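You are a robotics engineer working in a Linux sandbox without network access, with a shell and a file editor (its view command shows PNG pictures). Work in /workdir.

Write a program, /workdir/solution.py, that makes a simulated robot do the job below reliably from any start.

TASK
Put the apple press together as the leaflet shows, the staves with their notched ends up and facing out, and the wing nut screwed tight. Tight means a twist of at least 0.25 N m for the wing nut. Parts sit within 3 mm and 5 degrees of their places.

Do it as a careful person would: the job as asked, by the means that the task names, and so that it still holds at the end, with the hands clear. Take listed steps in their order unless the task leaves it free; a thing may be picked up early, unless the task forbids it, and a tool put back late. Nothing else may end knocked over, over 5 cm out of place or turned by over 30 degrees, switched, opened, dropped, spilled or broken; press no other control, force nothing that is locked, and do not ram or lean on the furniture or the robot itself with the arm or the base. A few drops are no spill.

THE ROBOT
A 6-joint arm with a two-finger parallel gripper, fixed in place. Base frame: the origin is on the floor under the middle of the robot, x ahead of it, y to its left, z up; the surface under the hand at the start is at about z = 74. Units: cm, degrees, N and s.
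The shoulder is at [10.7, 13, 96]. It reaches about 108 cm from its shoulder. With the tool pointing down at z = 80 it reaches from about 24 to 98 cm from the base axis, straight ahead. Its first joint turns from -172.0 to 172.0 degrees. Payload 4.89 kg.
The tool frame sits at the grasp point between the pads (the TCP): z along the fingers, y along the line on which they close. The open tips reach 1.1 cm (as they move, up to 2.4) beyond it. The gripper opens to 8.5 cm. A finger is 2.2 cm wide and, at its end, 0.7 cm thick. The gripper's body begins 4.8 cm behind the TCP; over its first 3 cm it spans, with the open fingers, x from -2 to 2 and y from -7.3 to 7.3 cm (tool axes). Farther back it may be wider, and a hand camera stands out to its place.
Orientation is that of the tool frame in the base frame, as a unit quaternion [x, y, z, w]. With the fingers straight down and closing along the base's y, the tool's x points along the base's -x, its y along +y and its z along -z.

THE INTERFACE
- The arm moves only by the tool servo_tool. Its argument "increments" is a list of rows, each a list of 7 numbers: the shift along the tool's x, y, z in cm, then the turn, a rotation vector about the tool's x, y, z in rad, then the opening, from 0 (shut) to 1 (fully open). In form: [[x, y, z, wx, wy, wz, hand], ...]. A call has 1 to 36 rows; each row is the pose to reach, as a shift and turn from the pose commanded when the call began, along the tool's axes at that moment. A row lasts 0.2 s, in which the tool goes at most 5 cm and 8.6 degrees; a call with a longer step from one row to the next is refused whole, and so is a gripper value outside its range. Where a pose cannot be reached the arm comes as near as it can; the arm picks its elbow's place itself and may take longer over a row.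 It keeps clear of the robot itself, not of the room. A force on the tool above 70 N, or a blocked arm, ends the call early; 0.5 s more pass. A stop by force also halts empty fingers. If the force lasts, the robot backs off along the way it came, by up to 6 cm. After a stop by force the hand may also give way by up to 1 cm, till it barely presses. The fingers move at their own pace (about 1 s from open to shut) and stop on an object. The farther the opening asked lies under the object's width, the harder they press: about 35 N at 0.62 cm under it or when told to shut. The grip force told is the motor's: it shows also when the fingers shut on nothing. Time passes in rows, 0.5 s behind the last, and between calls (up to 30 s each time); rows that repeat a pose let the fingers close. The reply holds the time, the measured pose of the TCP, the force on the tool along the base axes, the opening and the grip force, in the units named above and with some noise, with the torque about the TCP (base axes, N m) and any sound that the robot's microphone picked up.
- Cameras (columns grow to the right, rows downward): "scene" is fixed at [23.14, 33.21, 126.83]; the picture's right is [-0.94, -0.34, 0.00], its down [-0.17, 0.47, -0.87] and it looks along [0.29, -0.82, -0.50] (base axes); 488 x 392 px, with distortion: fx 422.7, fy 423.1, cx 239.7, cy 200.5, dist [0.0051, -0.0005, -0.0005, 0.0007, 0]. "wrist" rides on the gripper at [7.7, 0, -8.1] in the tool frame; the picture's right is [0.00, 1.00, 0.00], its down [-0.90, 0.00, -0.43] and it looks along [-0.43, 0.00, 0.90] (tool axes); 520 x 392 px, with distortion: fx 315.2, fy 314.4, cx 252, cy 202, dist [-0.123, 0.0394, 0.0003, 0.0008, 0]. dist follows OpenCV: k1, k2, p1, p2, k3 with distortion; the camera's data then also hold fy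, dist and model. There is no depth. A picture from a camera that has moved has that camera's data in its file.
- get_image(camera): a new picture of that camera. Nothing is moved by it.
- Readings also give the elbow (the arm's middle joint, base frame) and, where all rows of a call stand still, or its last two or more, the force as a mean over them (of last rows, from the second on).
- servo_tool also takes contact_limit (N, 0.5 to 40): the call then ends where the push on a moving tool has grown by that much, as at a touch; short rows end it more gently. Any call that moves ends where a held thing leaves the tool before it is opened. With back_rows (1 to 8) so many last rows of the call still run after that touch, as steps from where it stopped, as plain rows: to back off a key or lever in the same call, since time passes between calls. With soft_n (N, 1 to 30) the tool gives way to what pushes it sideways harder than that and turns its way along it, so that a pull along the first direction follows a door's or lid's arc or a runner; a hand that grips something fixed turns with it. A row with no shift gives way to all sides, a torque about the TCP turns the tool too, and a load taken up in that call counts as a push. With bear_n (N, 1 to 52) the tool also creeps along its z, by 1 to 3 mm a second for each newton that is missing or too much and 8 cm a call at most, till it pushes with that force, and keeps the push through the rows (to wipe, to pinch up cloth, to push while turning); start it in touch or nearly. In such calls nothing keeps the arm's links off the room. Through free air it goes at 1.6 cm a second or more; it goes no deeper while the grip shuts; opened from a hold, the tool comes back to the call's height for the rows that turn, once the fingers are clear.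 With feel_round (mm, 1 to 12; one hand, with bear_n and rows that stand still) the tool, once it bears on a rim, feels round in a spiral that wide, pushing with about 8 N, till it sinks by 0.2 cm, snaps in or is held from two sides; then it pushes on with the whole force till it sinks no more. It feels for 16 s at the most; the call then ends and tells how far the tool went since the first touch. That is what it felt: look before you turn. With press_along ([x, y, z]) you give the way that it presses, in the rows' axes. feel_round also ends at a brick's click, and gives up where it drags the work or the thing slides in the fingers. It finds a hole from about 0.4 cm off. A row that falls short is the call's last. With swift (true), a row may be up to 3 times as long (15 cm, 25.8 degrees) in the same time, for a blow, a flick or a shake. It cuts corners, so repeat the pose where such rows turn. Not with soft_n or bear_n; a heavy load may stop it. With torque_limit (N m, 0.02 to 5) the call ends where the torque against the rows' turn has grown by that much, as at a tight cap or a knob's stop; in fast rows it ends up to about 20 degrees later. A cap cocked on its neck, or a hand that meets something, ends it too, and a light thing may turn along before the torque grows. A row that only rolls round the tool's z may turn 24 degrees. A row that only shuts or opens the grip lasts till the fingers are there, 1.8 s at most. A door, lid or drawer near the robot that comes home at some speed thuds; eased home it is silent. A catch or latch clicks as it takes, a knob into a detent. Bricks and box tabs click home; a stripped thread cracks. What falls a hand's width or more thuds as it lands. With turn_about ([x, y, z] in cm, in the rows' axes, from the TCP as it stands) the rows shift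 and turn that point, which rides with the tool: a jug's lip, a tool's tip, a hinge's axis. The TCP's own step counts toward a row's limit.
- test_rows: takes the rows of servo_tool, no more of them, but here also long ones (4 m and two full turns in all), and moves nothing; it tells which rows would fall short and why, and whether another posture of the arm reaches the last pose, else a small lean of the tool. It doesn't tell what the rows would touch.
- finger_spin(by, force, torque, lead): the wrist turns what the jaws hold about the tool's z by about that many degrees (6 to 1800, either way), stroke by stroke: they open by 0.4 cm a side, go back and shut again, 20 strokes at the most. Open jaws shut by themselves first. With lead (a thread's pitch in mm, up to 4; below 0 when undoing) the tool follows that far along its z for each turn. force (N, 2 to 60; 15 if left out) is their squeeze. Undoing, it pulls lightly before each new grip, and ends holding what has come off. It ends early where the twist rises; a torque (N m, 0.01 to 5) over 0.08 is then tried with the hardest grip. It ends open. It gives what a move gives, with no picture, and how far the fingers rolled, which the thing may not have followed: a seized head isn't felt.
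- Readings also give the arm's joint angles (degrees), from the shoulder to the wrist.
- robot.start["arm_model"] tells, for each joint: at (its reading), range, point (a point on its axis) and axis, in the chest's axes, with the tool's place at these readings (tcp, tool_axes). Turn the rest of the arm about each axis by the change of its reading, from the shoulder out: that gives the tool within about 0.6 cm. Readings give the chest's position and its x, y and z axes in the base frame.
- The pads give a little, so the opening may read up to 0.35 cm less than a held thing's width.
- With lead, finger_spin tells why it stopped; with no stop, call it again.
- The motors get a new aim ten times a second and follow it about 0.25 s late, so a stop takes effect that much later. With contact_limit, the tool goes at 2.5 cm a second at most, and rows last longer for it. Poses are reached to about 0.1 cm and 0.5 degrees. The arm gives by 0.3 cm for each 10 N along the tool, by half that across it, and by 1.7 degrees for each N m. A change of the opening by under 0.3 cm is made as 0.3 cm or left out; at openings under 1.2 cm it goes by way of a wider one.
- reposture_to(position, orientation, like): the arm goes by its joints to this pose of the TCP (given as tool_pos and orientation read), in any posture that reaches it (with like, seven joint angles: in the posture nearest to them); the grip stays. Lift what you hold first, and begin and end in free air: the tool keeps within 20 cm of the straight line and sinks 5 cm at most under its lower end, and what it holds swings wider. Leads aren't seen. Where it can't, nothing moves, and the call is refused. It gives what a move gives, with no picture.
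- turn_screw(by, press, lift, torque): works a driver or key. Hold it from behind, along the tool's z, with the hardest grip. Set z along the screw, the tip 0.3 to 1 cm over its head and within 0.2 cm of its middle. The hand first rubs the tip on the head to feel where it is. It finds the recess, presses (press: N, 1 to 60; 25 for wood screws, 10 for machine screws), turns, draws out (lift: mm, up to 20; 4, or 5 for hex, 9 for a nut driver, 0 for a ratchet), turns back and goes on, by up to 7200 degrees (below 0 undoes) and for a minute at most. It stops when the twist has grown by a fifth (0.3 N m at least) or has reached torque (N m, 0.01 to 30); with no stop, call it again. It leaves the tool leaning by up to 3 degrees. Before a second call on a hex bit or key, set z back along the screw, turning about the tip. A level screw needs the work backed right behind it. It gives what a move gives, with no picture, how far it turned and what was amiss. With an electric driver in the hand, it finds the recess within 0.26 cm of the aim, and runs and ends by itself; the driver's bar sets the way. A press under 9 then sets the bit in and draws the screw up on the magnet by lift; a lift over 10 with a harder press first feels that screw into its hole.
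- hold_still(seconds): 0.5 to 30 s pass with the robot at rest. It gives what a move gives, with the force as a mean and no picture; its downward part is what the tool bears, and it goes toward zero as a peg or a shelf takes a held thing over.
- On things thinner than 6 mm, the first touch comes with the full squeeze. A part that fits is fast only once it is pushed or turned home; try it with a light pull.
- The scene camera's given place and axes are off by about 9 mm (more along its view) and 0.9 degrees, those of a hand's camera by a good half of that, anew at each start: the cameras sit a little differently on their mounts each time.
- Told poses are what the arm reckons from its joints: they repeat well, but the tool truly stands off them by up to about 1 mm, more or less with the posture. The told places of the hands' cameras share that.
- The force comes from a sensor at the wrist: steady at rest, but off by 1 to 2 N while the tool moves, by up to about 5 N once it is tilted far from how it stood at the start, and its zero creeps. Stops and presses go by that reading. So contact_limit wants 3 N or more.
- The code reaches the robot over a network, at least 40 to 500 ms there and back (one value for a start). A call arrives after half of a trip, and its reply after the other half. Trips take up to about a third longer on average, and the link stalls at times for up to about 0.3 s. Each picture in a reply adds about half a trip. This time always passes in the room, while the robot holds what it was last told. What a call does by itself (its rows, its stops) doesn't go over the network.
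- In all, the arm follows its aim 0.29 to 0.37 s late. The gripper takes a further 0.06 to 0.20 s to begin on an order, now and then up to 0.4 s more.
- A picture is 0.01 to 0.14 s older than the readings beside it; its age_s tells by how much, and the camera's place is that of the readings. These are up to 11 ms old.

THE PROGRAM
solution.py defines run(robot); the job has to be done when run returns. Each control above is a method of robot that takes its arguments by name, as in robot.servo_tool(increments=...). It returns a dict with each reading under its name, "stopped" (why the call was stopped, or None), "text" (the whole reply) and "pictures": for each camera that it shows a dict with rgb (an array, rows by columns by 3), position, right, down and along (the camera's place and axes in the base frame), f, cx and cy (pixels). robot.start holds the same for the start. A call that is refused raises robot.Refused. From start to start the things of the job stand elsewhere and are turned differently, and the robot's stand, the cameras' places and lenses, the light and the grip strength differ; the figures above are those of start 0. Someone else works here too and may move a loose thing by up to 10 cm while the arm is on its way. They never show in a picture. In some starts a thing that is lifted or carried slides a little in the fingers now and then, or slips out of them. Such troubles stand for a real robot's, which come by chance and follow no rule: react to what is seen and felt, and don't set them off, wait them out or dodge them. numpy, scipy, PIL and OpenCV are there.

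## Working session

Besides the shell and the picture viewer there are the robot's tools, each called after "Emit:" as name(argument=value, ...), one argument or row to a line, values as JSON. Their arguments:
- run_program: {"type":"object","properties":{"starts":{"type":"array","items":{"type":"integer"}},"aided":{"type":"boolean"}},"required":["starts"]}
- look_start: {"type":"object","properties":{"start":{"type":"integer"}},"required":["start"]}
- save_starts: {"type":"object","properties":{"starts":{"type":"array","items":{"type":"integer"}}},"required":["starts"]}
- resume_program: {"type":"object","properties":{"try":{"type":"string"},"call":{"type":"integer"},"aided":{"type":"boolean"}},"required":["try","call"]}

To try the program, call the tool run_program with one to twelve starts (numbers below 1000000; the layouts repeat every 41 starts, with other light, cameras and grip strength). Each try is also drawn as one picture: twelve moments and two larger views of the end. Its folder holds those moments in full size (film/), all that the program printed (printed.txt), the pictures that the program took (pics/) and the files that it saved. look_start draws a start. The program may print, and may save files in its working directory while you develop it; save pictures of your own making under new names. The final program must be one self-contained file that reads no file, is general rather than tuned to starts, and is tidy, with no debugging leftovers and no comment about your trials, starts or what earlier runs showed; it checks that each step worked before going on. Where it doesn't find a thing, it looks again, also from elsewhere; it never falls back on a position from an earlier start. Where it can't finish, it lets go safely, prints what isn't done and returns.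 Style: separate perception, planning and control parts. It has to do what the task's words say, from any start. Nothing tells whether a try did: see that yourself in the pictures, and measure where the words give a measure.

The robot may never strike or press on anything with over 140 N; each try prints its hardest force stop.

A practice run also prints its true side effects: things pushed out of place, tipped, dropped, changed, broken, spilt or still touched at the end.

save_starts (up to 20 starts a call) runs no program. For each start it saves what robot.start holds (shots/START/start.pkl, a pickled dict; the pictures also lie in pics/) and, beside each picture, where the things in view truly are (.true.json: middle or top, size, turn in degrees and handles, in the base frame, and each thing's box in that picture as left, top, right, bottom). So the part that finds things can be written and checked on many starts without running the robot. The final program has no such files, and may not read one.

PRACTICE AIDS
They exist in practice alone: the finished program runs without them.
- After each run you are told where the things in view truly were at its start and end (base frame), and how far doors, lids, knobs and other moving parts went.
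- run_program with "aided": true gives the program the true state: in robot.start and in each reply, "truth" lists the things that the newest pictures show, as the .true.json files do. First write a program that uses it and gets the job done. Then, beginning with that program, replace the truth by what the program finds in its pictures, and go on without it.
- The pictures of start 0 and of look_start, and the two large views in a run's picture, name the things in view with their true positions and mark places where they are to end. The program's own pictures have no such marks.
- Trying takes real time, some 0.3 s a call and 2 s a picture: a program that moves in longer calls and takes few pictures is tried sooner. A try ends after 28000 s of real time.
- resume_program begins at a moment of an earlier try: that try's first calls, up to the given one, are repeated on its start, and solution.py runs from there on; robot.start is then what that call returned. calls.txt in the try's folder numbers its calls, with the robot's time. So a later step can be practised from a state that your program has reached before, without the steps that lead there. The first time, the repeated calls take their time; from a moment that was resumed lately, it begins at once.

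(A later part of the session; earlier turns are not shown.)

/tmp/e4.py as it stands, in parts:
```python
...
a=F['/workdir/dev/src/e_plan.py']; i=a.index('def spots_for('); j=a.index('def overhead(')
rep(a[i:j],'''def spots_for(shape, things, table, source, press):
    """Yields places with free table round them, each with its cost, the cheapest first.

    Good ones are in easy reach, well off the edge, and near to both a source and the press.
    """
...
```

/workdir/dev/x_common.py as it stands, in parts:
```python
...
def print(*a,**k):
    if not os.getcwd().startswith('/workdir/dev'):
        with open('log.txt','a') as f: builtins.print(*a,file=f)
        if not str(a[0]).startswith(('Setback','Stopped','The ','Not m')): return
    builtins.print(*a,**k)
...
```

```bash
cd /workdir; sed -n 1,330p dev/src/g_job.py
```

```text
# =============================================================================
# The job
# =============================================================================

STEPS = [STRAINER, *[STAVE] * 8, HOOP, FOLLOWER, BLOCK, COLLAR, NUT]
SEATS = {STRAINER: FLOOR, HOOP: FLOOR + STAVE_SHOULDER, FOLLOWER: 5.4, BLOCK: 14.6, COLLAR: 17.0, NUT: THREAD_START}
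NUT_SEAT = 18.2
TIGHT = 0.42
TRIES, SEARCHES = 20, 3

# The offsets at which a part is tried in its place; each LOOK begins with a new picture.
LOOK = np.zeros((1, 3))
PROBES = np.r_[LOOK, LOOK, circle(0.18, count=4)[[1, 3, 0, 2]], LOOK, circle(0.33, count=8)[[2, 6, 1, 5, 3, 7, 0, 4]]]

# From where to look at a point: degrees round from the robot's side, and degrees below level.
SIDES = ((-65, 62), (65, 62), (160, 75), (0, 45))
BASE_SIDES = ((-95, 70), (0, 50), (95, 70))
SEARCH_SIDES = ((-40, 55), (40, 55), (-130, 72), (120, 72))


class Bench:
    """What stands where on the table, and the looking that keeps this true."""

    def __init__(self, arm):
        self.arm, self.base, self.table = arm, None, None
        self.mounted, self.loose, self.scenery, self.clutter = [], [], [], []

    def things(self, without=None):
        known = [self.base, *self.mounted, *self.loose, *self.scenery]
        return [thing for thing in known if thing and thing is not without]

    def obstacles(self, without=None):
        return self.things(without) + self.clutter

    def missing(self):
        """The shape of each part that is not accounted for."""
        known = [thing.shape for thing in [*self.mounted, *self.loose, self.arm.load] if thing]
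        return [shape for k, shape in enumerate(STEPS) if STEPS[:k].count(shape) >= known.count(shape)]

    def places(self, shape):
        """The poses on the press that a part of this shape can be put to."""
        if shape is NUT:
            return raised(self.base.pose, SEATS[NUT]) @ spins(30)[:6]
        if shape is not STAVE:
            return [raised(self.base.pose, SEATS[shape]) @ turn("z", 90)]
        pockets = self.base.pose @ spins(45) @ shift(STAVE_MIDDLE, 0, FLOOR)
        pockets = np.array([pose for pose in pockets if all(gap(pose, part.pose)[0] > 1 for part in self.mounted)])
        room = np.min([shape_cloud(STAVE).distance(raised(pockets, height), self.loose) for height in (0, 8)], 0)
        return pockets[room > 0.3] if (room > 0.3).any() else pockets

    def built_up(self, shape):
        """The fixed things, with the press as it will stand by the time the last part of a shape is taken."""
        last = len(STEPS) - 1 - STEPS[::-1].index(shape)
        later = [Thing(kind, place) for kind in set(STEPS[len(self.mounted):last]) for place in self.places(kind)]
        return [self.base, *self.mounted, *later, *self.scenery, *self.clutter]

    def travel(self, goal, opening=None):
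        """Takes the hand to a pose by a free route; returns whether there was one."""
        arm = self.arm
        if np.isnan(joints_for(arm.aim[None])).any():
            log("NOTE eased", joints_for(arm.aim[None], 30))  #D
            arm.feel_toward(eased(arm.aim), 0.5, 6)
        opening = None if arm.load else opening
        task = arm.aim, goal, max(arm.opening, opening or 0), self.obstacles()
        for path in itertools.islice(carries(*task, arm.load, self.table) if arm.load else routes(*task), 5):
            log("NOTE path refused", arm.robot.test_rows(increments=arm.rows(path[np.unique(np.linspace(0, len(path) - 1, 30).astype(int))]))["text"][:300]) if arm.load and not arm.can_follow(path) else 0  #D
            if arm.can_follow(path):
                arm.jaws = opening or arm.jaws
                arm.fly(path)
                return True
        return False

    def look_at(self, point, distance, side, dip):
        for view in views_near(point, distance, bearing(point) + side, dip, self.obstacles(), self.arm.load)[:8]:
            if self.travel(view, WIDEST):
                return [self.arm.picture()]
        return []

    def look_round(self, point, distance, sides=SIDES):
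        point = np.r_[point[:2], TABLE + 3]
        return [picture for side, dip in sides for picture in self.look_at(point, distance, side, dip)]

    def survey(self, middle):
        """Looks over the whole table about a bearing, and finds all things; returns whether the base is among them."""
        arm, pictures = self.arm, []
        arm.glide(aloft(arm.aim, 114), 4)
        for side in (0, 45, -45):
            pictures += [arm.picture() for view in survey_views(middle + side) if self.travel(view, WIDEST)]
            arm.eye.learn_told(pictures)
            arm.eye.balance(pictures)
            if self.meet_base(pictures):
                break
        else:
            return False
        volume = Volume(pictures, *AREA)
        self.scenery += find(HOLDER, volume, pictures, self.things())
        for shape in LOOKS:
            if shape in STEPS:
                self.loose += find(shape, volume, pictures, self.things(), STEPS.count(shape))
        self.table = table_in(pictures)
        self.search(self.base.middle)
        self.clutter = [Thing(Clutter(pictures, self.things(), self.table), np.eye(4))]
        return True

    def meet_base(self, pictures):
        """Finds the base, adds close pictures of it, and by them finds how the camera sits on the hand."""
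        volume = Volume(pictures, *AREA, cell=1.0)
        for pose in volume.candidates(BASE, resting(BASE), ALL_WAYS, 2):
            self.base, self.arm.eye.mount = Thing(BASE, pose), self.arm.eye.told
            fit(self.base, in_view(self.base, pictures), reaches=(14, 10, 6, 4, 3), calibrate=True)
            self.scenery = find(LEAFLET, volume, pictures, [self.base], least=0.2)
            centre = carry(self.base.pose, 5 * UP)
            close = [picture for side, dip in BASE_SIDES for picture in self.look_at(centre, 33, side, dip)]
            pictures[:0] = close
            if self.calibrate(pictures, close) > 0.5:
                return True
        return False

    def calibrate(self, pictures, close):
        """Fits the base and the camera's mount, from farther afield if need be; returns the share seen in place."""
        for reaches in ((12, 8, 5, 3), (20, 14, 8, 5, 3), (32, 20, 12, 8, 5, 3), (20, 12, 8, 5, 3)):
            fit(self.base, in_view(self.base, pictures), reaches=reaches, calibrate=True)
            self.base = best_fit(BASE, self.base.pose @ spins(45), close, reaches=(3, 2))[0]
            share = fit(self.base, in_view(self.base, pictures), reaches=(3, 2, 2), calibrate=True)
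            log("base %.2f" % share)  #D
            if share > 0.8:
                break
        return share

    def follow_base(self):
        """Finds the base again; what is mounted goes with it."""
        pictures, base = self.look_round(self.base.pose[:3, 3], 40), self.base
        volume = Volume(pictures, base.middle[:2] - 30, base.middle[:2] + 30)
        starts = [base.pose]
        for pose in volume.candidates(BASE, resting(BASE), ALL_WAYS, 1):
            starts += list(best_fit(BASE, [pose], pictures, reaches=(10, 6, 3))[0].pose @ spins(45))
        seen = best_fit(BASE, starts, pictures, self.scenery, (6, 3, 2))[0]
        for _ in range(2):
            change = seen.pose @ inverse(base.pose)
            for thing in [base, *self.mounted]:
                thing.pose = change @ thing.pose
            fit(seen, pictures or [self.arm.picture()], reaches=(3, 2), others=self.things(base))
        log("  base again", base.pose[:2, 3], heading_of(base.pose))  #D
        return pictures

    def take_stock(self, point, pictures):
        """Strikes off the parts that the pictures don't show where they were, and hunts for all missing ones."""
        near = [part for part in self.loose if np.linalg.norm((part.middle - point)[:2]) < 28]
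        gone = [part for part in near if belied(part, pictures, self.things(part), 0.45)]
        self.loose = [part for part in self.loose if part not in gone]
        for shape in self.missing() if pictures else ():
            keep("hunt", shape, pictures, self.things(), point)  #D
            part = Hunt(shape, pictures, self.things(), point, self.clutter).result(self.places(shape))
            if part and part.askew:
                closer = self.look_round(part.middle, 28 + max(part.middle[2] - TABLE - 3, 0))
                keep("hunt", shape, closer + pictures, self.things(), part.middle)  #D
                part = Hunt(shape, closer + pictures, self.things(), part.middle, self.clutter).result([part.pose])
                part = None if not closer or part and belied(part, closer, self.things(), 0.4) else part
            if part and self.table.distance(part.middle) < 0:
                log("  found", shape.name, true_near(part))  #D
                (self.mounted if self.in_place(part) else self.loose).append(part)

    def in_place(self, part):
        """Whether a part whose turn it is sits in a place on the press."""
        if part.shape is NUT or part.shape is not STEPS[len(self.mounted)]:
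            return False
        gaps = [gap(place @ like_turn(part.shape, place, part.pose), part.pose) for place in self.places(part.shape)]
        return any(distance < 0.25 and angle < 3 for distance, angle in gaps)

    def review(self, point):
        """Brings the knowledge of things about a point up to date."""
        if np.linalg.norm((point - self.base.middle)[:2]) < 18:
            self.take_stock(point, self.follow_base())
        else:
            self.take_stock(point, self.look_round(point, 42))

    def search(self, point, shapes=STEPS):
        """Looks about a point in ever wider rings, for as long as a part of these shapes is missing."""
        for spot in point + np.r_[np.zeros((1, 3)), circle(28, count=6), circle(56, count=12)]:
            if set(self.missing()) & set(shapes) and self.table.distance(spot) < 0:
                self.take_stock(spot, self.look_round(spot, 48, SEARCH_SIDES))

    def confirm(self, part, pictures):
        """Whether the last picture shows the part about where it was; all of them then refine its pose."""
        look, others, shape = LOOKS[part.shape], self.things(part), part.shape
        if part.askew:
            seen = best_fit(shape, [part.pose], part.askew + pictures, others, (3, 2), part.play)[0]
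            share = 1 - belied(seen, pictures[-1:], others, 0.35)
        else:
            poses = [spun(part.pose, shape, degrees) for degrees in look.spins]
            seen, share = best_fit(shape, poses, pictures[-1:], others, look.reaches)
            if len(pictures) > 1 and np.linalg.norm(seen.middle - part.middle) < 0.5:
                seen = best_fit(shape, [part.pose, seen.pose], pictures, others, (3, 2))[0]
        log("  confirm %.2f" % share, off(part.pose, seen.pose))  #D
        if share > 0.42:
            part.pose = seen.pose
        else:  #D
            overlay("%04d_lost" % self.arm.reading["t"], pictures[-1], [seen], others=others)  #D
        return share > 0.42

    def sight_base(self, picture):
        """The change of pose that takes the base to where the picture shows it."""
        seen, others = Thing(BASE, self.base.pose), self.things(self.base)
        fit(seen, [picture], UNMOVED, others=others)
        log("  base", off(self.base.pose, seen.pose)[[0, 1, 5]])  #D
        overlay("%04d_base" % picture.time, picture, [seen], others=others)  #D
        if gap(seen.pose, self.base.pose)[0] > 0.4 or belied(seen, [picture], others, 0.25):
            raise Setback("the base is not where it was", self.base.middle)
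        return seen.pose @ inverse(self.base.pose)

    def astray(self):
        """Looks at the press; returns the mounted parts that have swung about the spindle, and those not seen."""
        pictures = self.look_round(self.base.pose[:3, 3], 45, SIDES[:2])
        lengthwise = [part for part in self.mounted if part.shape in (HOOP, BLOCK)]
        for part in lengthwise:
            part.pose = swung(part, pictures, self.things(part))
        angles = [wrap(heading_of(part.pose) - heading_of(self.places(part.shape)[0]), 180) for part in lengthwise]
        return ([part for part, angle in zip(lengthwise, angles) if abs(angle) > 2.5],
                [part for part in self.mounted if belied(part, pictures, self.things(part), 0.15)])


class Job:
    """The steps of the leaflet, each tried again until it is seen and felt to have worked."""

    def __init__(self, robot):
        self.robot, self.arm = robot, Arm(robot)
        self.bench = Bench(self.arm)
        self.move, self.shunned, self.doubts, self.twist = None, [], [], 0.0

    def planner(self, shape):
        return Planner(shape, self.bench.places(shape), self.bench.obstacles(), self.bench.table, self.shunned)

    def options(self, parts, foresight):
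        """Yields the moves that could come next, the most urgent first.

        With foresight, parts that the growing press would cut off are fetched nearer.  Then comes the best
        move for one of the parts whose turn it is, and last the moves that clear their neighbours away.
        """
        for part in self.bench.loose if foresight else ():
            if cut_off(part, self.bench.built_up(part.shape)):
                log("NOTE cut off", part.shape.name)  #D
                yield from ((part, move) for move in self.planner(part.shape).shift_aside(part))
        part, move = self.planner(parts[0].shape).fetch(parts)
        if np.isfinite(move.cost):
            yield part, move
        for part, other in itertools.product(parts, self.bench.loose):
            needed = room_between(part, other) + 1
            for move in self.planner(other.shape).shift_aside(other) if other not in parts and needed < FAR else ():
                if room_between(part, Thing(other.shape, move.target)) > needed:
                    yield other, move

    def choose(self, parts, foresight):
        """The next part to take and a move for it that has a free route, or None."""
        bench = self.bench
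        for _ in range(6):
            part, move = next(self.options(parts, foresight), (None, None))
            if not part:
                break
            log(part.shape.name, part.middle, "cost %.1f" % move.cost, move.final, "lean %.0f" % (180 - lean_of(part.pose @ move.hold)))  #D
            start = raised(part.pose, 2.5) @ move.hold
            goal = raised(move.target, self.height_over(part.shape, move)) @ move.hold
            held = Thing(part.shape, inverse(move.hold))
            if next(routes(start, goal, move.grasp.width, bench.obstacles(part), held), None) is not None:
                return part, move
            self.shunned += [part.pose @ move.hold, move.target @ move.hold]
        return None

    def scoop(self, part):
        """Takes a strainer that lies upside down by its rim, if there is a way; returns whether it is held."""
        for move in scoops(part, self.bench.obstacles(part)):
            if all(gap(part.pose @ move.hold, other)[1] > 25 for other in self.shunned):
                log("NOTE scoop", (part.pose @ move.hold)[:3, 2:].T)  #D
                self.take(part, move)
                hold = like_turn(STRAINER, np.eye(4), self.move.hold @ inverse(move.grasp.pose)) @ move.grasp.pose
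                self.move, self.arm.load.pose = move._replace(hold=hold), inverse(hold)
                return True
        return False

    def nudge(self, parts):
        """Slides one of the parts, none of which can be gripped where it lies, to where it has more room."""
        arm, bench = self.arm, self.bench
        arm.set_jaws(0)
        for part in parts:
            untried = (push for push in pushes(part, bench.obstacles(part), bench.table)
                       if all(gap(push[0], other)[0] > 2 for other in self.shunned))
            for start, end in itertools.islice(untried, 4):
                if bench.travel(start @ shift(z=-STAND_OFF)):
                    log("NOTE nudge", part.shape.name, part.middle, (end - start)[:3, 3], start[:3, 2])  #D
                    bench.loose.remove(part)
                    if arm.feel_toward(start, 0.5, 5) or arm.feel_toward(end, 0.5, 5):
                        self.shunned.append(start)
                    say(arm, "pushed %s" % off(end, arm.pose))  #D
                    arm.glide(between(arm.aim, start, 0.05) @ shift(z=-STAND_OFF))
                    return bench.review(part.middle + (end - start)[:3, 3])
        raise Setback(f"found no way to move the {parts[0].shape.name}", parts[0].middle)

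    @staticmethod
    def height_over(shape, move):
        return overhead(shape, move.target) if move.final else 2.0

    def approach(self, part, move):
        """Brings the open hand round a part, looking twice on the way; returns the move as it is then."""
        arm, planned, pictures = self.arm, part.pose @ move.hold, []
        for back in (4.0, 0.0):
            pictures.append(arm.picture())
            if not self.bench.confirm(part, pictures):
                self.bench.loose.remove(part)
                raise Setback(f"the {part.shape.name} is not where it was", part.middle)
            move = adapted(move, part, planned)
            goal = part.pose @ move.hold
            if gap(planned, goal)[0] > 1.0 or gap(planned, goal)[1] > 10:
                raise Setback(f"the {part.shape.name} stands otherwise than was thought")
            if arm.feel_toward(goal @ shift(z=-back), 0.5, 6) and gap(arm.pose, goal)[0] > 0.35:
                raise Setback(f"the hand met something on its way to the {part.shape.name}", part.middle)
        return move

    def take(self, part, move):
        """Grips a part and lifts it."""
        arm, planned, jaws = self.arm, part.pose @ move.hold, jaws_round(move.grasp, True)
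        clear = planned @ shift(z=-STAND_OFF)
        if not self.bench.travel(clear, jaws):
            self.shunned.append(planned)
            raise Setback(f"found no way to the {part.shape.name}")
        try:
            move = self.approach(part, move)
            slack = to_twist(inverse(arm.pose) @ part.pose @ move.hold) * [1, 0, 1, 0, 1, 0]
            arm.set_jaws(0)
            say(arm, "shut")  #D
            if abs(arm.opening - move.grasp.width) > 0.5:
                arm.set_jaws(jaws)
```

```bash
cd /workdir; sed -n 331,620p dev/src/g_job.py; ls runs/071_start8008/pics | wc -l; ls runs/071_start8008/pics | head; cat dev/x_common.py | head -80
```

```text
                raise Setback(f"the fingers did not close squarely on the {part.shape.name}", part.middle)
        except Setback:
            self.shunned.append(planned)
            arm.glide(clear)
            raise
        self.bench.loose.remove(part)
        self.move, arm.load = move, Load(part.shape, from_twist(slack) @ inverse(move.hold), arm.opening)
        sabotage(self, "lift")  #D
        arm.glide(raised(arm.aim, 2.5), 1.0)

    def bring(self, move, doubt):
        """Carries the load to just above its target, looking at both; returns the tool's pose for the target."""
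        arm, bench, load = self.arm, self.bench, self.arm.load
        height = self.height_over(load.shape, move)
        if not bench.travel(raised(move.target, height) @ inverse(load.pose)):
            self.shunned.append(move.target @ move.hold)
            raise Setback(f"found no way to carry the {load.shape.name}")
        sabotage(self, "over")  #D
        picture = arm.picture()
        keep("held", load.shape, [picture], bench.things(), load.pose)  #D
        if move.final and load.shape is STAVE and load.turn_round(picture, bench.things()):
            self.move = move._replace(hold=inverse(load.pose))
            raise Setback("the stave was taken the wrong way round")
        taken, share = load.pose, load.follow(picture, bench.things(), doubt)
        if gap(taken, load.pose)[1] > 3:
            tools = move.target @ inverse(load.pose) @ BACKS
            if np.min(clearances(tools, jaws_round(move.grasp, False), bench.obstacles())[1:]) < 0.1:
                self.move = move._replace(hold=inverse(load.pose))
                raise Setback(f"the {load.shape.name} has swung in the fingers")
        if not move.final:
            return move.target @ inverse(load.pose)
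        if share < 0.2:
            raise Setback(f"the {load.shape.name} is not in the fingers as it was taken")
        change = bench.sight_base(picture)
        if height > move.entry + 2:
            arm.glide(raised(move.target, move.entry + 1.5) @ inverse(load.pose))
            change = bench.sight_base(arm.picture())
        return change @ move.target @ inverse(load.pose)

    def lower(self, goal, entry, pushes=4):
        """Lowers the load by touch toward a goal, a little harder after each stop; returns how far short it ends."""
        arm, stops = self.arm, 0
        arm.line_up(raised(goal, entry + 0.6), arm.load.pose[:3, 3])
        short, unloaded = entry + 0.6, arm.reading["contact_force"][2]
        while stops < pushes and short > -1.2:
            if short > entry - 0.5 > 0.3:
                stopped = arm.feel_toward(raised(arm.aim, entry - 0.8 - short), 0.2, 4 + 3 * stops)
            elif short > 1.2:
                stopped = arm.feel_toward(raised(arm.aim, 0.6 - short), 0.5, 7 + 2 * stops)
            else:
                stopped = arm.feel_toward(raised(arm.aim, -1.5 - short), 0.2, 5 + 2 * stops)
            if stopped and "blocked" in arm.reading["stopped"]:
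                self.shunned.append(goal)
                raise Setback(f"the arm met something in lowering the {arm.load.shape.name}")
            short, stops = arm.pose[2, 3] - goal[2, 3], stops + stopped
            say(arm, "down %s" % loc(goal @ arm.load.pose, arm.pose @ arm.load.pose))  #D
            if stopped and short < 0.3 or arm.reading["contact_force"][2] > unloaded + 12:
                break
        return short

    def seat(self, move):
        """Lowers the load into its place; where it lands on a rim, looks again and feels round for the way in."""
        arm, name = self.arm, self.arm.load.shape.name
        for k, offset in enumerate(PROBES):
            if not offset.any():
                goal = self.bring(move, float(k == 0))
            short = self.lower(shift(*move.target[:3, :3] @ offset) @ goal, move.entry, 2 if offset.any() else 4)
            log("   seat %d short %.2f" % (k, short), "err", (inverse(flat(0, 0, heading_of(goal), 0))[:3, :3] @ off(goal @ arm.load.pose, arm.pose @ arm.load.pose)[:3])[:2])  #D
            if -1.0 < short < min(0.55 * move.entry, 0.8):
                return
            arm.glide(raised(arm.pose, move.entry + 0.8 - short), 1.0)
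        self.shunned.append(move.target @ move.hold)
        raise Setback(f"the {name} would not go into its place", self.bench.base.middle)

    def release(self, move):
        """Lets go of the load and draws the hand back; returns the part."""
        arm = self.arm
        part, arm.load = Thing(arm.load.shape, move.target), None
        (self.bench.mounted if move.final else self.bench.loose).append(part)
        arm.set_jaws(jaws_round(move.grasp, False))
        arm.glide(arm.aim @ shift(z=-STAND_OFF))
        return part

    def put_down(self, move):
        """Sets the load down on the table."""
        self.lower(self.bring(move, 1), move.entry)
        part = self.release(move)
        if lean_of(part.pose) > 1:
            self.bench.loose.remove(part)
            self.bench.review(part.middle)

    def put_on(self, move):
        """Puts the load on the press, and looks whether it stays there."""
        arm, bench = self.arm, self.bench
        self.seat(move)
        part = self.release(move)
        picture = arm.picture()
        overlay("%04d_left" % picture.time, picture, [part], others=bench.things(part))  #D
        if belied(part, [picture], bench.things(part), 0.2):
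            bench.mounted.remove(part)
            bench.review(part.middle)
            if part.shape in bench.missing():
                bench.mounted.append(part)

    def square_up(self):
        """Turns the hoop and the block back to their places, if they have swung about the spindle."""
        arm, bench = self.arm, self.bench
        for _ in range(4):
            ways = [(part, *way) for part in bench.astray()[0] for way in self.planner(part.shape).swing_back(part)]
            if not ways:
                return
            part, grasp, path = ways[0]
            if bench.travel(path[0] @ shift(z=-STAND_OFF), jaws_round(grasp, True)):
                if not arm.feel_toward(path[0], 0.5, 6):
                    arm.set_jaws(0)
                    say(arm, "NOTE swing %s" % part.shape.name)  #D
                    arm.follow(path[1:], contact_limit=10)
                    say(arm, "swung")  #D
                    part.pose = arm.pose @ inverse(path[0]) @ part.pose
                    arm.set_jaws(jaws_round(grasp, False))
                arm.glide(arm.aim @ shift(z=-STAND_OFF))

    def screw_on(self, move):
        """Sets the nut on the spindle and turns it, stroke by stroke, until it is tight."""
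        arm, bench = self.arm, self.bench
        targets = move.target @ spins(10)
        roll = joints_for(targets @ inverse(arm.load.pose))[:, 5]
        self.seat(move._replace(target=targets[np.nan_to_num(np.abs(roll + 155), nan=360).argmin()]))
        turned, stroke, tight = 0, 250, False
        for _ in range(30):
            start = arm.pose
            stopped = arm.roll(stroke, bear_n=4, soft_n=2, torque_limit=0.2)
            turned += wrap(heading_of(start) - heading_of(arm.pose) - stroke / 2) + stroke / 2
            say(arm, "turn %.0f %s %s" % (turned, off(start, arm.pose)[:3], arm.reading["wrist_torque"]))  #D
            if arm.load:
                top = arm.pose[2, 3] + PITCH * turned / 360
                self.try_thread(turned if stopped else 0)
            if stopped and (tight := self.tighten()):
                break
            depth, stroke = min(0.15 + PITCH * turned / 360, THREAD_START - NUT_SEAT), 180
            self.regrip((start[:2, 3] + arm.pose[:2, 3]) / 2, top - depth)
        arm.set_jaws(NUT_SPAN + 1.4)
        arm.glide(raised(arm.aim, STAND_OFF))
        if not tight:
            raise Setback("the wing nut does not get tight", bench.base.middle)
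        log("   tight after", turned)  #D
        if abs(0.15 + PITCH * turned / 360 - (THREAD_START - NUT_SEAT)) > 0.3:
            self.doubts.append("The wing nut got tight at another height than that of its seat.")
        bench.mounted.append(Thing(NUT, flat(*bench.base.pose[:2, 3], heading_of(arm.pose) + 90, TABLE + NUT_SEAT)))

    def try_thread(self, bound_after):
        """Pulls lightly at the nut, which is no load any more if the thread holds it.

        A nut that bound after so many degrees of its first stroke sits cocked, and is first turned back.
        """
        arm = self.arm
        if bound_after:
            arm.roll(-bound_after - 20, soft_n=2)
        seated = arm.pose
        if not arm.feel_toward(raised(seated, 0.9), 0.1, 8):
            raise Setback("the wing nut did not take the thread")
        say(arm, "pull %s" % off(seated, arm.pose))  #D
        arm.load = None
        arm.glide(seated)

    def regrip(self, centre, height):
        """Lets go of the nut and takes it again half a turn back, if the wrist has room for that."""
        arm = self.arm
        upright = flat(*centre, heading_of(arm.pose), height) @ turn("x", 180)
        back = 180 if arm.reading["joint angles"][-1] > 15 else 0
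        arm.set_jaws(NUT_SPAN + 1.4)
        arm.fly([upright @ turn("z", -angle) for angle in range(0, back + 1, 20)])
        arm.set_jaws(0)

    def tighten(self):
        """Turns on in small steps; returns whether the twist has become enough."""
        for _ in range(10):
            self.arm.roll(3)
            log("   twist", self.arm.reading["wrist_torque"])  #D
            self.twist = self.arm.reading["wrist_torque"][2]
            if self.twist > TIGHT:
                return True
        return False

    def empty_hand(self):
        """Sets a load that could not be mounted down on a free spot, if there is a way to one."""
        load = self.arm.load
        for move in self.planner(load.shape).set_aside(self.move):
            if self.bench.travel(raised(move.target, self.height_over(load.shape, move)) @ inverse(load.pose)):
                return self.put_down(move)
        self.bench.review(self.put_straight_down())

    def put_straight_down(self):
        """Sets the load on whatever is under it; returns where that is."""
        arm = self.arm
        arm.feel_toward(raised(arm.aim, TABLE - arm.aim[2, 3]), 0.5, 6)
        part = self.release(self.move._replace(target=arm.pose @ arm.load.pose, final=False))
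        self.bench.loose.remove(part)
        return part.middle

    def advance(self, shape, foresight):
        """Makes the next move toward mounting a part of a shape."""
        if self.arm.load:
            self.empty_hand()
        parts = [part for part in self.bench.loose if part.shape is shape]
        if not parts:
            raise Lost(f"the {shape.name} is nowhere to be seen", self.bench.base.middle)
        if shape is STRAINER and lean_of(parts[0].pose) > 160 and self.scoop(parts[0]):
            return
        choice = self.choose(parts, foresight)
        if not choice:
            self.nudge(parts)
            return
        if shape is NUT and choice[1].final:
            self.square_up()
        self.take(*choice)
        if not self.move.final:
            self.put_down(self.move)
        elif shape is NUT:
            self.screw_on(self.move)
        else:
            self.put_on(self.move)

    def mount(self, shape):
        """Gets one more part of a shape onto the press; returns whether it is there."""
        bench, count, where, searches = self.bench, len(self.bench.mounted), None, 0
        self.shunned = []
        for attempt in range(TRIES):
            try:
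                if where is not None:
                    point, where = where, None
                    bench.review(point)
                    bench.search(point, [shape])
                if len(bench.mounted) == count:
                    self.advance(shape, attempt < 3)
            except Setback as setback:
                print(f"Setback: {setback}")
                where, searches = setback.where, searches + isinstance(setback, Lost)
                say(self.arm, "at %s" % self.arm.pose[:3, 3])  #D
            if len(bench.mounted) > count or searches == SEARCHES:
                break
        return len(bench.mounted) > count

    def assemble(self):
        """Does the steps in their order, as far as they can be done."""
        bench = self.bench
        if bench.base:  #D
            bench.survey = lambda middle: True  #D
        if not bench.survey(bearing(aim_of(self.robot.start["pictures"]["scene"]))):
            raise Setback("the base of the press was not found")
        while len(bench.mounted) < len(STEPS):
            shape = STEPS[len(bench.mounted)]
            save_state(self)  #D
            if len(bench.mounted) >= RATE.get("until", 99):  #D
                return  #D
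            if not self.mount(shape):
                raise Setback(f"the {shape.name} could not be mounted")

    def finish(self):
        """Leaves the hand empty and clear of the press, and looks at the result."""
        bench = self.bench
        for let_go in (self.empty_hand, self.put_straight_down):
            try:
                if self.arm.load:
                    let_go()
            except Setback as setback:
                print(f"Setback: {setback}")
        if bench.mounted:
            self.doubts += [f"The {part.shape.name} is not seen in its place." for part in sum(bench.astray(), [])]

    def report(self):
        left = ", ".join(shape.name for shape in STEPS[len(self.bench.mounted):])
        lines = self.doubts + ([f"Not mounted: {left}."] if left else [])
        return "\n".join(lines) or f"The press is put together; its wing nut is tight at {self.twist:.2f} N m."


def run(robot):
    robot = Counted(robot)  #D
    job = Job(robot)
    resume(job)  #D
    for stage in (job.assemble, job.finish):
        try:
            stage()
        except Exception as error:  # whatever ends the work, the hand is still to be emptied and drawn back
            print(f"Stopped: {error}")
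            __import__("traceback").print_exc(file=__import__("sys").stdout)  #D
    print(job.report())
434
000_scene.json
000_scene.png
000_wrist.json
000_wrist.png
005_wrist.json
005_wrist.png
008_wrist.json
008_wrist.png
012_wrist.json
012_wrist.png
import pickle,time
np.set_printoptions(precision=2,suppress=True,linewidth=170)
import builtins,glob,os
def print(*a,**k):
    if not os.getcwd().startswith('/workdir/dev'):
        with open('log.txt','a') as f: builtins.print(*a,file=f)
        if not str(a[0]).startswith(('Setback','Stopped','The ','Not m')): return
    builtins.print(*a,**k)
log=print
def overlay(name,pic,things,held=(),others=(),k=2):
    E=[Edges(pic,t,2,others,False) for t in things]+[Edges(pic,t,2,others,True) for t in held]
    im=cv2.resize(pic.raw[:,:,::-1].copy(),None,fx=k,fy=k,interpolation=cv2.INTER_CUBIC)
    for e in E:
        if not len(e.points): continue
        for p,r,w in zip(pic.lens(carry(e.view(),e.points)),np.abs(e.misfit()),e.weight):
            cv2.circle(im,tuple(np.round(((p+.5)*k-.5)*8).astype(int).tolist()),8,(0,255,0) if r<1 and w>.5 else (255,0,255),-1,cv2.LINE_AA,3)
    cv2.imwrite(name+'.jpg',im)
def off(a,b):
    d=inverse(a)@b; t=to_twist(d); return np.r_[b[:3,3]-a[:3,3],np.degrees(a[:3,:3]@t[3:])]
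def loc(a,b):
    t=to_twist(inverse(a)@b); return np.r_[t[:3],np.degrees(t[3:])]
def say(arm,tag):
    r=arm.reading; print('  ',tag,'t',r['t'],'STOP' if 'as much as was asked' in (r['stopped'] or '') else r['stopped'] or '',r['contact_force'],r['opening'],r.get('sound',''))
SHAPES={s.name:s for s in (BASE,STAVE,STRAINER,HOOP,FOLLOWER,BLOCK,COLLAR,NUT,LEAFLET,HOLDER)}
class Counted:
    def __init__(s,robot): s.r,s.n,s.start,s.Refused=robot,0,robot.start,robot.Refused
    def __getattr__(s,k):
        def f(**a):
            s.n+=1
            if k=='servo_tool' and FUSE[0] is not None:
                rows=a['increments']
                if 'contact_limit' in a or rows[0][6]>0: FUSE[0]=None
                elif len(rows)<=FUSE[0]: FUSE[0]-=len(rows)
                else:
                    n=FUSE[0]; FUSE[0]=None; s.n+=1
                    rows=[list(r) for r in rows[:n+3]]; rows+=[list(rows[-1])]*(n+3-len(rows))
                    for r in rows[n:]: r[6]=min(1,(FUSE[1]+2.0)/8.5)
                    s.r.servo_tool(increments=rows)
                    r=dict(s.r.servo_tool(increments=[[0]*7]*3)); r['stopped']='SABOTAGE'; print('SABOTAGE',FUSE[2],np.array(r['tool_pos'])); return r
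            r=getattr(s.r,k)(**a)
            if k=='get_image' and 'truth' in r: TRUTH.append(r['truth']); del TRUTH[:-4]
            return r
        return f
FUSE=[None,0,'']; TRUTH=[]
def true_near(thing):
    T=[t for L in TRUTH for t in L if thing.shape.name in str(t.get('name',''))and 'holder' not in t['name']]
    c=[np.array(t.get('centre',t.get('middle'))) for t in T]
    return 'off %.2f'%min([np.linalg.norm(x-thing.middle) for x in c]+[99])
def save_state(job):
    b,a=job.bench,job.arm
    pack=lambda L:[(t.shape.name,t.pose) for t in L]
    pickle.dump(dict(base=b.base.pose,mounted=pack(b.mounted),loose=pack(b.loose),scenery=pack(b.scenery),told=a.eye.told,mount=a.eye.mount,grey=a.eye.grey,aim=a.aim,jaws=a.jaws,n=a.robot.n,
        table=b.table.corners,clutter=b.clutter[0].shape.__dict__),open('state_%d.pkl'%a.robot.n,'wb'))
    print('STATE',a.robot.n,'t',a.reading['t'])
    if 'swing' in RATE and len(b.mounted)==13:
        rng=np.random.default_rng(int(a.reading['t']*10)); true=b.places
        by={s:rng.choice([-1,1])*rng.uniform(*RATE['swing']) for s in(HOOP,BLOCK)}; print('SABOTAGE swing',list(by.values()))
        b.places=lambda s:[true(s)[0]@turn('z',by[s])] if s in by else true(s)
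        job.square_up(); b.places=true; print('SABOTAGE done')
        for p in b.mounted:
            if p.shape in by: p.pose=true(p.shape)[0]
def load_state(job,path):
    d=pickle.load(open(path,'rb')); b,a=job.bench,job.arm
    un=lambda L:[Thing(SHAPES[n],p) for n,p in L]
    b.base=Thing(BASE,d['base']); b.mounted,b.loose,b.scenery=un(d['mounted']),un(d['loose']),un(d['scenery']); b.table=Solid(d['table'])
    a.eye.mount,a.eye.grey,a.aim,a.jaws=d['mount'],d['grey'],d['aim'],d['jaws']
    a.eye.told=d.get('told',CAMERA_MOUNT)
    if hasattr(a.robot,'n'): a.robot.n=d['n']
    c=Clutter.__new__(Clutter); c.__dict__.update(d['clutter']); b.clutter=[Thing(c,np.eye(4))]
RESUME='/workdir/runs/069_start90/state_381.pkl'
def resume(job):
    a=job.arm
    if RESUME or a.reading['t']>30:
        path=RESUME or min(sorted(glob.glob('/workdir/runs/0[3-9]*/state_*.pkl')),key=lambda f:sum(gap(pickle.load(open(f,'rb'))['aim'],a.pose)*np.array([1,.1])).round(2))
        print('resumed',path); load_state(job,path); job.robot.start=dict(job.robot.start,pictures={'scene':dict(position=[0,0,100],along=[1,0,-1])})
        if gap(a.aim,a.pose)[0]>.5: a.aim,a.samples,a.jaws=a.pose,0,0.0
        if 'held' in RATE:
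            shape,P,things,pose=unkeep(RATE['held']); b=job.bench; b.loose=[t for t in things[1+len(b.mounted):] if t.shape in STEPS]
            hold=inverse(pose); grasp=min(HANDLING[shape].grasps,key=lambda g:np.abs(g.pose-hold).sum())
            a.load=Load(shape,pose,a.opening); job.move=Move(grasp,hold,raised(a.pose@pose,-2),0.5,False,0)
```

```bash
cd /workdir; cat > /tmp/pl.py <<'E'
import sys,json,glob,os
d=sys.argv[1]; t0,t1=float(sys.argv[2]),float(sys.argv[3])
for l in open(d+'/calls.txt'):
    w=l.split(); n,t=int(w[0]),float(w[1])
    if t0<=t<=t1 and w[3]!='test_rows':
        print(l.strip()[:160])
E
python3 /tmp/pl.py runs/071_start8008 540 640; ls runs/071_start8008/pics | grep wrist.png | tr '\n' ' ' | cut -c1-1500; cat runs/071_start8008/pics/005_wrist.json; ls runs/071_start8008/film
```

```text
305 541.8 s servo_tool
306 543.1 s servo_tool
307 543.2 s get_image
308 544.4 s servo_tool
309 545.3 s servo_tool
310 546.2 s servo_tool
311 547.0 s servo_tool
312 549.0 s servo_tool
313 550.5 s servo_tool
314 551.9 s servo_tool
315 553.7 s servo_tool
316 555.2 s servo_tool
317 556.9 s servo_tool
318 557.0 s get_image
320 565.7 s servo_tool
321 565.8 s get_image
322 568.5 s servo_tool
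323 568.6 s get_image
324 571.2 s servo_tool
325 572.9 s servo_tool
326 574.2 s servo_tool
328 579.2 s servo_tool
329 580.7 s servo_tool
331 584.7 s servo_tool
332 584.8 s get_image
334 589.6 s servo_tool
335 590.9 s servo_tool
336 591.0 s get_image
338 594.6 s servo_tool
339 594.8 s get_image
341 599.6 s servo_tool
342 601.2 s servo_tool
343 601.2 s get_image
345 605.1 s servo_tool
346 605.2 s get_image
348 609.1 s servo_tool
349 609.2 s get_image
351 614.0 s servo_tool
352 616.5 s servo_tool
353 616.6 s get_image
355 621.5 s servo_tool
356 626.1 s servo_tool
357 627.2 s servo_tool
358 627.3 s get_image
360 633.4 s servo_tool
361 635.5 s servo_tool
362 635.6 s get_image
364 639.4 s servo_tool
365 639.5 s get_image
000_wrist.png 005_wrist.png 008_wrist.png 012_wrist.png 015_wrist.png 019_wrist.png 022_wrist.png 026_wrist.png 029_wrist.png 033_wrist.png 037_wrist.png 040_wrist.png 044_wrist.png 048_wrist.png 051_wrist.png 058_wrist.png 069_wrist.png 075_wrist.png 077_wrist.png 086_wrist.png 088_wrist.png 099_wrist.png 103_wrist.png 105_wrist.png 114_wrist.png 116_wrist.png 123_wrist.png 128_wrist.png 130_wrist.png 138_wrist.png 140_wrist.png 149_wrist.png 152_wrist.png 155_wrist.png 163_wrist.png 165_wrist.png 173_wrist.png 176_wrist.png 178_wrist.png 186_wrist.png 188_wrist.png 200_wrist.png 204_wrist.png 206_wrist.png 212_wrist.png 214_wrist.png 222_wrist.png 225_wrist.png 227_wrist.png 235_wrist.png 237_wrist.png 244_wrist.png 247_wrist.png 249_wrist.png 256_wrist.png 258_wrist.png 266_wrist.png 269_wrist.png 272_wrist.png 280_wrist.png 288_wrist.png 292_wrist.png 294_wrist.png 301_wrist.png 310_wrist.png 315_wrist.png 317_wrist.png 324_wrist.png 335_wrist.png 338_wrist.png 340_wrist.png 348_wrist.png 359_wrist.png 362_wrist.png 364_wrist.png 374_wrist.png 378_wrist.png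 381_wrist.png 385_wrist.png 389_wrist.png 392_wrist.png 396_wrist.png 401_wrist.png 406_wrist.png 409_wrist.png 412_wrist.png 415_wrist.png 418_wrist.png 421_wrist.png 425_wrist.png 431_wrist.png 435_wrist.png 438_wrist.png 442_wrist.png 448_wrist.png 452_wrist.png 455_wrist.png 458_wrist.png 461_wrist.png 465_wrist.png 468_wrist.png 473_wrist.png 478_wrist.png 482_wrist.png 485_wrist.png 489_wrist.png 495_wrist.png 49
{"position": [10.7, -32.54, 123.95], "right": [0.9901, 0.1403, -0.0013], "down": [0.1338, -0.9416, 0.3088], "along": [0.0421, -0.3059, -0.9511], "f": 315.2, "cx": 252.0, "cy": 202.0, "fy": 314.4, "dist": [-0.123, 0.0394, 0.0003, 0.0008, 0], "model": "radial", "age_s": 0.035}00_0s.png
01_35s.png
02_114s.png
03_168s.png
04_239s.png
05_332s.png
06_512s.png
07_708s.png
08_881s.png
09_1033s.png
10_1281s.png
11_1437s.png
```

```bash
cd /workdir; cat > solution.py <<'E'
def run(robot):
    s=robot.start
    print({k:v for k,v in s.items() if k not in('pictures','arm_model','text')})
    print(s.get('text','')[:900])
    robot.get_image(camera='scene'); robot.get_image(camera='wrist')
E
python3 /tmp/pl.py runs/071_start3003 0 1200 | awk '{print $1,$2,$4}' | sed 's/servo_tool/s/;s/get_image/I/' | tr '\n' ';' | cut -c1-7000
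```

```text
1 1.7 s;3 5.2 s;4 5.3 I;6 8.0 s;7 8.1 I;9 11.0 s;10 11.1 I;12 13.8 s;13 13.9 I;15 16.6 s;16 16.7 I;18 19.5 s;19 19.5 I;21 22.1 s;22 22.1 I;24 24.3 s;25 24.4 I;27 31.9 s;28 32.0 I;30 36.5 s;31 36.6 I;33 41.1 s;34 41.2 I;36 76.4 s;37 77.6 s;38 77.7 I;39 80.6 s;40 80.7 I;41 83.3 s;42 85.0 s;43 86.5 s;45 91.5 s;46 94.1 s;47 94.2 I;48 95.7 s;49 96.7 s;50 97.7 s;51 100.1 s;52 104.9 s;53 108.0 s;54 109.8 s;55 111.4 s;56 113.2 s;57 113.3 I;59 123.0 s;60 125.0 s;61 125.1 I;62 128.2 s;63 128.3 I;64 131.2 s;65 133.0 s;66 134.4 s;68 137.4 s;69 137.5 I;70 139.7 s;71 139.8 I;72 141.1 s;73 142.1 s;74 143.1 s;75 144.1 s;76 146.1 s;77 147.7 s;78 150.0 s;79 151.4 s;80 153.2 s;81 153.4 I;83 160.8 s;84 160.9 I;85 164.1 s;86 164.2 I;87 167.0 s;88 168.8 s;89 170.2 s;91 175.1 s;92 176.3 s;93 176.4 I;94 178.6 s;95 178.6 I;96 179.9 s;97 180.9 s;98 183.1 s;99 185.3 s;100 186.9 s;101 188.7 s;102 188.8 I;104 197.2 s;105 198.4 s;106 198.5 I;107 201.6 s;108 201.7 I;109 204.3 s;110 205.9 s;111 207.3 s;113 212.3 s;114 213.5 s;115 213.6 I;116 215.7 s;117 215.8 I;118 217.1 s;119 219.5 s;120 221.6 s;121 223.2 s;122 225.0 s;123 225.1 I;125 232.8 s;126 233.8 s;127 233.9 I;128 237.1 s;129 237.2 I;130 240.0 s;131 241.8 s;132 243.2 s;134 244.8 s;136 248.7 s;137 248.8 I;139 253.8 s;140 255.1 s;141 255.2 I;143 259.0 s;144 259.1 I;146 264.1 s;147 265.7 s;148 265.8 I;150 270.9 s;151 271.0 I;153 275.0 s;154 275.1 I;156 280.0 s;157 282.6 s;158 282.7 I;160 287.6 s;161 292.4 s;162 293.6 s;163 293.7 I;165 300.8 s;166 302.8 s;167 302.9 I;169 306.8 s;170 306.9 I;172 311.3 s;173 311.4 I;175 315.7 s;176 315.8 I;178 321.9 s;179 322.0 I;181 325.2 s;182 325.2 I;184 330.2 s;185 332.0 s;186 332.1 I;188 337.1 s;189 341.9 s;190 343.1 s;191 343.2 I;193 352.6 s;194 354.8 s;195 354.9 I;197 359.0 s;198 359.1 I;200 363.4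 s;201 363.5 I;203 368.0 s;204 368.1 I;206 376.9 s;207 377.0 I;209 380.9 s;210 381.0 I;212 382.6 s;213 382.6 I;215 389.4 s;216 390.6 s;217 390.7 I;219 392.3 s;220 392.4 I;222 396.7 s;223 396.8 I;225 401.8 s;226 406.5 s;227 407.7 s;228 407.8 I;230 418.7 s;231 420.9 s;232 421.0 I;234 423.3 s;235 423.4 I;237 428.4 s;238 430.2 s;239 430.3 I;241 435.3 s;242 440.1 s;243 442.9 s;244 442.9 I;246 457.1 s;247 459.9 s;248 459.9 I;250 461.5 s;251 461.6 I;253 463.3 s;254 463.4 I;256 481.6 s;257 481.7 I;259 484.0 s;260 484.1 I;262 490.7 s;263 490.8 I;265 493.1 s;266 493.2 I;268 497.8 s;269 497.9 I;271 500.4 s;272 500.5 I;274 508.3 s;275 508.4 I;276 511.6 s;277 511.7 I;278 514.3 s;279 516.1 s;280 517.5 s;282 522.6 s;283 524.6 s;284 524.7 I;285 526.9 s;286 526.9 I;287 528.2 s;288 529.3 s;289 530.3 s;290 531.3 s;291 533.5 s;292 535.7 s;293 537.2 s;294 539.0 s;295 539.1 I;297 545.5 s;298 545.6 I;299 548.5 s;300 548.6 I;301 551.2 s;302 553.0 s;303 554.4 s;305 559.4 s;306 559.5 I;307 561.7 s;308 561.8 I;309 563.0 s;310 564.0 s;311 565.0 s;312 566.0 s;313 568.2 s;314 570.4 s;315 571.8 s;316 573.6 s;317 573.7 I;319 578.7 s;320 578.8 I;321 581.7 s;322 581.8 I;323 584.6 s;324 586.4 s;325 587.8 s;327 592.1 s;328 592.2 I;330 597.1 s;331 598.5 s;332 598.6 I;334 602.3 s;335 602.4 I;337 607.4 s;338 609.0 s;339 609.0 I;341 623.9 s;342 624.0 I;344 628.9 s;345 630.3 s;346 630.4 I;348 634.2 s;349 634.3 I;351 639.2 s;352 640.8 s;353 640.9 I;355 669.4 s;356 669.4 I;358 673.4 s;359 673.5 I;361 678.5 s;362 681.1 s;363 681.2 I;365 686.1 s;366 690.9 s;367 692.1 s;368 692.2 I;370 702.4 s;371 704.2 s;372 704.3 I;374 708.2 s;375 708.3 I;377 712.6 s;378 712.7 I;380 717.1 s;381 717.2 I;383 724.0 s;384 724.0 I;386 728.0 s;387 728.1 I;389 733.0 s;390 735.6 s;391 735.8 I;393 740.8 s;394 745.6 s;395 746.8 s;396 746.8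 I;398 754.5 s;399 757.7 s;400 757.8 I;402 761.8 s;403 761.9 I;405 766.9 s;406 769.5 s;407 769.5 I;409 774.5 s;410 779.3 s;411 780.5 s;412 780.6 I;414 789.8 s;415 792.6 s;416 792.7 I;418 795.0 s;419 795.1 I;421 800.0 s;422 801.0 s;423 801.1 I;425 806.1 s;426 810.9 s;427 812.1 s;428 812.1 I;430 822.9 s;431 824.2 s;432 824.3 I;434 826.7 s;435 826.8 I;437 830.3 s;438 830.4 I;440 834.7 s;441 834.8 I;443 845.9 s;444 846.0 I;446 849.9 s;447 850.1 I;449 857.8 s;450 858.8 s;451 858.9 I;453 861.2 s;454 861.4 I;456 867.4 s;457 868.9 s;458 869.0 I;460 870.5 s;461 870.6 I;463 873.4 s;464 873.5 I;466 875.6 s;467 875.7 I;469 884.5 s;470 884.5 I;472 897.1 s;473 897.2 I;475 899.8 s;476 899.9 I;478 906.6 s;479 906.7 I;481 908.2 s;482 908.3 I;484 910.4 s;485 910.5 I;487 925.9 s;488 926.0 I;490 927.5 s;491 927.6 I;493 934.5 s;494 934.6 I;496 936.2 s;497 936.2 I;499 938.0 s;500 938.1 I;502 950.7 s;503 951.7 s;504 951.8 I;506 954.6 s;507 954.7 I;509 959.4 s;510 959.5 I;512 962.0 s;513 962.1 I;515 967.9 s;516 968.0 I;517 971.2 s;518 971.3 I;519 974.1 s;520 975.9 s;521 977.3 s;523 982.3 s;524 983.4 s;525 983.5 I;526 985.6 s;527 985.7 I;528 987.0 s;529 989.4 s;530 991.5 s;531 993.1 s;532 994.9 s;533 995.0 I;535 1002.6 s;536 1002.7 I;537 1005.7 s;538 1005.8 I;539 1008.4 s;540 1010.2 s;541 1011.6 s;543 1016.6 s;544 1020.0 s;545 1020.1 I;546 1021.6 s;547 1022.6 s;548 1025.1 s;549 1026.7 s;550 1028.5 s;552 1034.8 s;553 1034.9 I;554 1038.1 s;555 1038.2 I;556 1041.0 s;557 1043.2 s;558 1044.5 s;560 1047.7 s;561 1047.8 I;562 1049.9 s;563 1050.0 I;564 1051.3 s;565 1052.3 s;566 1053.3 s;567 1055.3 s;568 1056.8 s;569 1058.4 s;570 1060.8 s;571 1062.4 s;572 1064.2 s;573 1064.3 I;575 1068.1 s;576 1068.1 I;578 1073.1 s;579 1074.5 s;580 1074.6 I;582 1078.3 s;583 1078.4 I;585 1083.3 s;586 1084.9 s;587 1085.0 I;589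 1092.4 s;590 1092.5 I;592 1096.4 s;593 1096.5 I;595 1101.4 s;596 1104.0 s;597 1104.1 I;599 1109.1 s;600 1113.9 s;601 1115.1 s;602 1115.2 I;604 1123.2 s;605 1125.0 s;606 1125.1 I;608 1129.0 s;609 1129.1 I;611 1133.5 s;612 1133.5 I;614 1137.9 s;615 1137.9 I;617 1144.5 s;618 1144.6 I;620 1148.5 s;621 1148.6 I;623 1153.5 s;624 1156.1 s;625 1156.2 I;627 1161.3 s;628 1166.1 s;629 1167.3 s;630 1167.3 I;632 1174.7 s;633 1177.8 s;634 1177.9 I;636 1179.5 s;637 1179.5 I;639 1183.9 s;640 1184.0 I;642 1188.9 s;643 1193.7 s;644 1194.9 s;645 1195.0 I;
```

Emit:
resume_program(
  try="071_start8008",
  call=329,
)

```text
start 8008: the program ran to its end; ended at 581 s after 2 calls; force stops 0; side effects: gk press nut on the floor; picture: runs/072_start8008/film.png
truly, at the start (base frame, cm): press base middle [44.7, -62.6, 84.0], turned -53.0 degrees; oak stave middle [74.0, -26.0, 79.5], turned -108.0 degrees; oak stave middle [50.7, -36.7, 79.5], turned -162.0 degrees; oak stave middle [82.0, -44.0, 79.5], turned -110.0 degrees; oak stave middle [26.4, -58.0, 79.5], turned 20.0 degrees; oak stave middle [61.6, -30.4, 79.5], turned 163.0 degrees; oak stave middle [48.8, -44.3, 79.5], turned -145.0 degrees; oak stave middle [78.1, -52.9, 79.5], turned 50.0 degrees; oak stave middle [53.2, -27.1, 79.5], turned 130.0 degrees; steel strainer middle [36.8, -83.6, 75.2], turned 8.0 degrees; iron hoop middle [14.6, -70.7, 74.9], turned 125.0 degrees; beech follower middle [23.1, -90.9, 78.6], turned 67.0 degrees; pressing block middle [39.3, -44.6, 75.2], turned -138.0 degrees; brass collar middle [38.6, -35.3, 74.6], turned 108.0 degrees; wing nut middle [62.7, -20.7, 75.2], turned 28.0 degrees; stave holder middle [62.2, -45.2, 75.3], turned -135.0 degrees
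truly, at the end (base frame, cm): press base middle [44.7, -62.6, 84.0], turned -53.0 degrees; oak stave middle [39.6, -61.1, 82.5], turned -98.0 degrees; oak stave middle [40.8, -65.6, 82.5], turned -53.0 degrees; oak stave middle [46.4, -55.8, 82.5], turned 173.0 degrees; oak stave middle [50.4, -58.2, 82.5], turned 128.0 degrees; oak stave middle [51.7, -62.7, 82.5], turned 83.0 degrees; oak stave middle [41.9, -57.0, 82.5], turned -143.0 degrees; steel strainer middle [45.6, -61.8, 78.2], turned 67.0 degrees; iron hoop middle [45.6, -61.8, 86.5], turned -52.0 degrees; beech follower middle [45.6, -61.8, 84.0], turned 6.0 degrees; pressing block middle [45.6, -61.8, 89.8], turned 127.0 degrees; brass collar middle [45.6, -61.8, 91.6], turned 60.0 degrees; stave holder middle [62.2, -45.2, 75.3], turned -135.0 degrees
{'stopped': 'stopped in row 5: the held thing left the tool; the commanded pose is now the measured one', 't': 580.7, 'tool_pos': [69.52, -22.92, 85.63], 'orientation': [0.531, 0.757, -0.218, 0.311], 'contact_force': [1.0, -0.6, 2.0], 'wrist_torque': [0.27, 0.17, -0.06], 'opening': 1.96, 'grip_force': 1.0, 'joint angles': [-20.1, 37.5, 0.0, 107.9, 177.9, 122.6, 40.2], 'elbow': [30.5, -8.28, 129.71], "joints allow a turn about the tool's z of": [130.0, -210.0], 'chest position': [0.01, 0.01, 96.02], 'chest axes': [[1.0, 0.0, -0.0001], [0.0, 1.0, 0.0], [0.0001, 0.0, 1.0]], 'heard': 'thud', 'stopped in row 5': 'the held thing left the tool; the commanded pose is now the measured one'}
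t: 580.7
tool_pos: [69.52, -22.92, 85.63]
orientation: [0.531, 0.757, -0.218, 0.311]
contact_force: [1.0, -0.6, 2.0]
wrist_torque: [0.27, 0.17, -0.06]
opening: 1.96
grip_force: 1.0
joint angles: [-20.1, 37.5, 0.0, 107.9, 177.9, 122.6, 40.2]
elbow: [30.5, -8.28, 129.71]
joints allow a turn about the tool's z of: [130.0, -210.0]
chest position: [0.01, 0.01, 96.02]
chest axes: [[1.0, 0.0, -0.0001], [0.0, 1.0, 0.0], [0.0001, 0.0, 1.0]]
heard: thud
stopped in row 5: the held thing left the tool; the commanded pose is now the measured one
```

```bash
cd /workdir; ls runs/072_start8008/pics | tail; cat dev/sheet.py | head -30; python3 - <<'E'
import cv2,glob,numpy as np
f=sorted(glob.glob('runs/072_start8008/pics/*.png'))[-4:]
print(f)
ims=[cv2.resize(cv2.imread(x),(650,490)) for x in f]
while len(ims)<4: ims.append(ims[0]*0)
cv2.imwrite('v/a.png',np.vstack([np.hstack(ims[:2]),np.hstack(ims[2:])]))
E
```

```text
373_scene.json
373_scene.png
374_wrist.json
374_wrist.png
import pickle, numpy as np, cv2, json
for cam in ['scene','wrist']:
  for part in range(4):
    ims=[]
    for s in range(part*12,min(40,part*12+12)):
        d=pickle.load(open(f'shots/{s}/start.pkl','rb'))
        im=d['pictures'][cam]['rgb'][:,:,::-1].copy()
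        im=cv2.resize(im,(488,392))
        cv2.putText(im,str(s),(5,25),0,0.9,(0,255,255),2)
        ims.append(im)
    while len(ims)%4: ims.append(np.zeros_like(ims[0]))
    cv2.imwrite(f'v/sheet_{cam}{part}.png',np.vstack([np.hstack(ims[i:i+4]) for i in range(0,len(ims),4)]))
for s in range(40):
    d=pickle.load(open(f'shots/{s}/start.pkl','rb'))
    t=json.load(open(f'shots/{s}/pics/000_scene.true.json'))['things']
    p=d['pictures']
    print(s,d['tool_pos'],d['orientation'],d['chest position'],p['scene']['position'],p['scene']['rgb'].shape,p['scene']['f'],p['wrist']['rgb'].shape,p['wrist']['f'],p['wrist']['dist'][:2],len(t), t[0]['centre'],t[0]['yaw'],t[0]['size'])
['runs/072_start8008/pics/373_scene.png', 'runs/072_start8008/pics/374_wrist.png']
```

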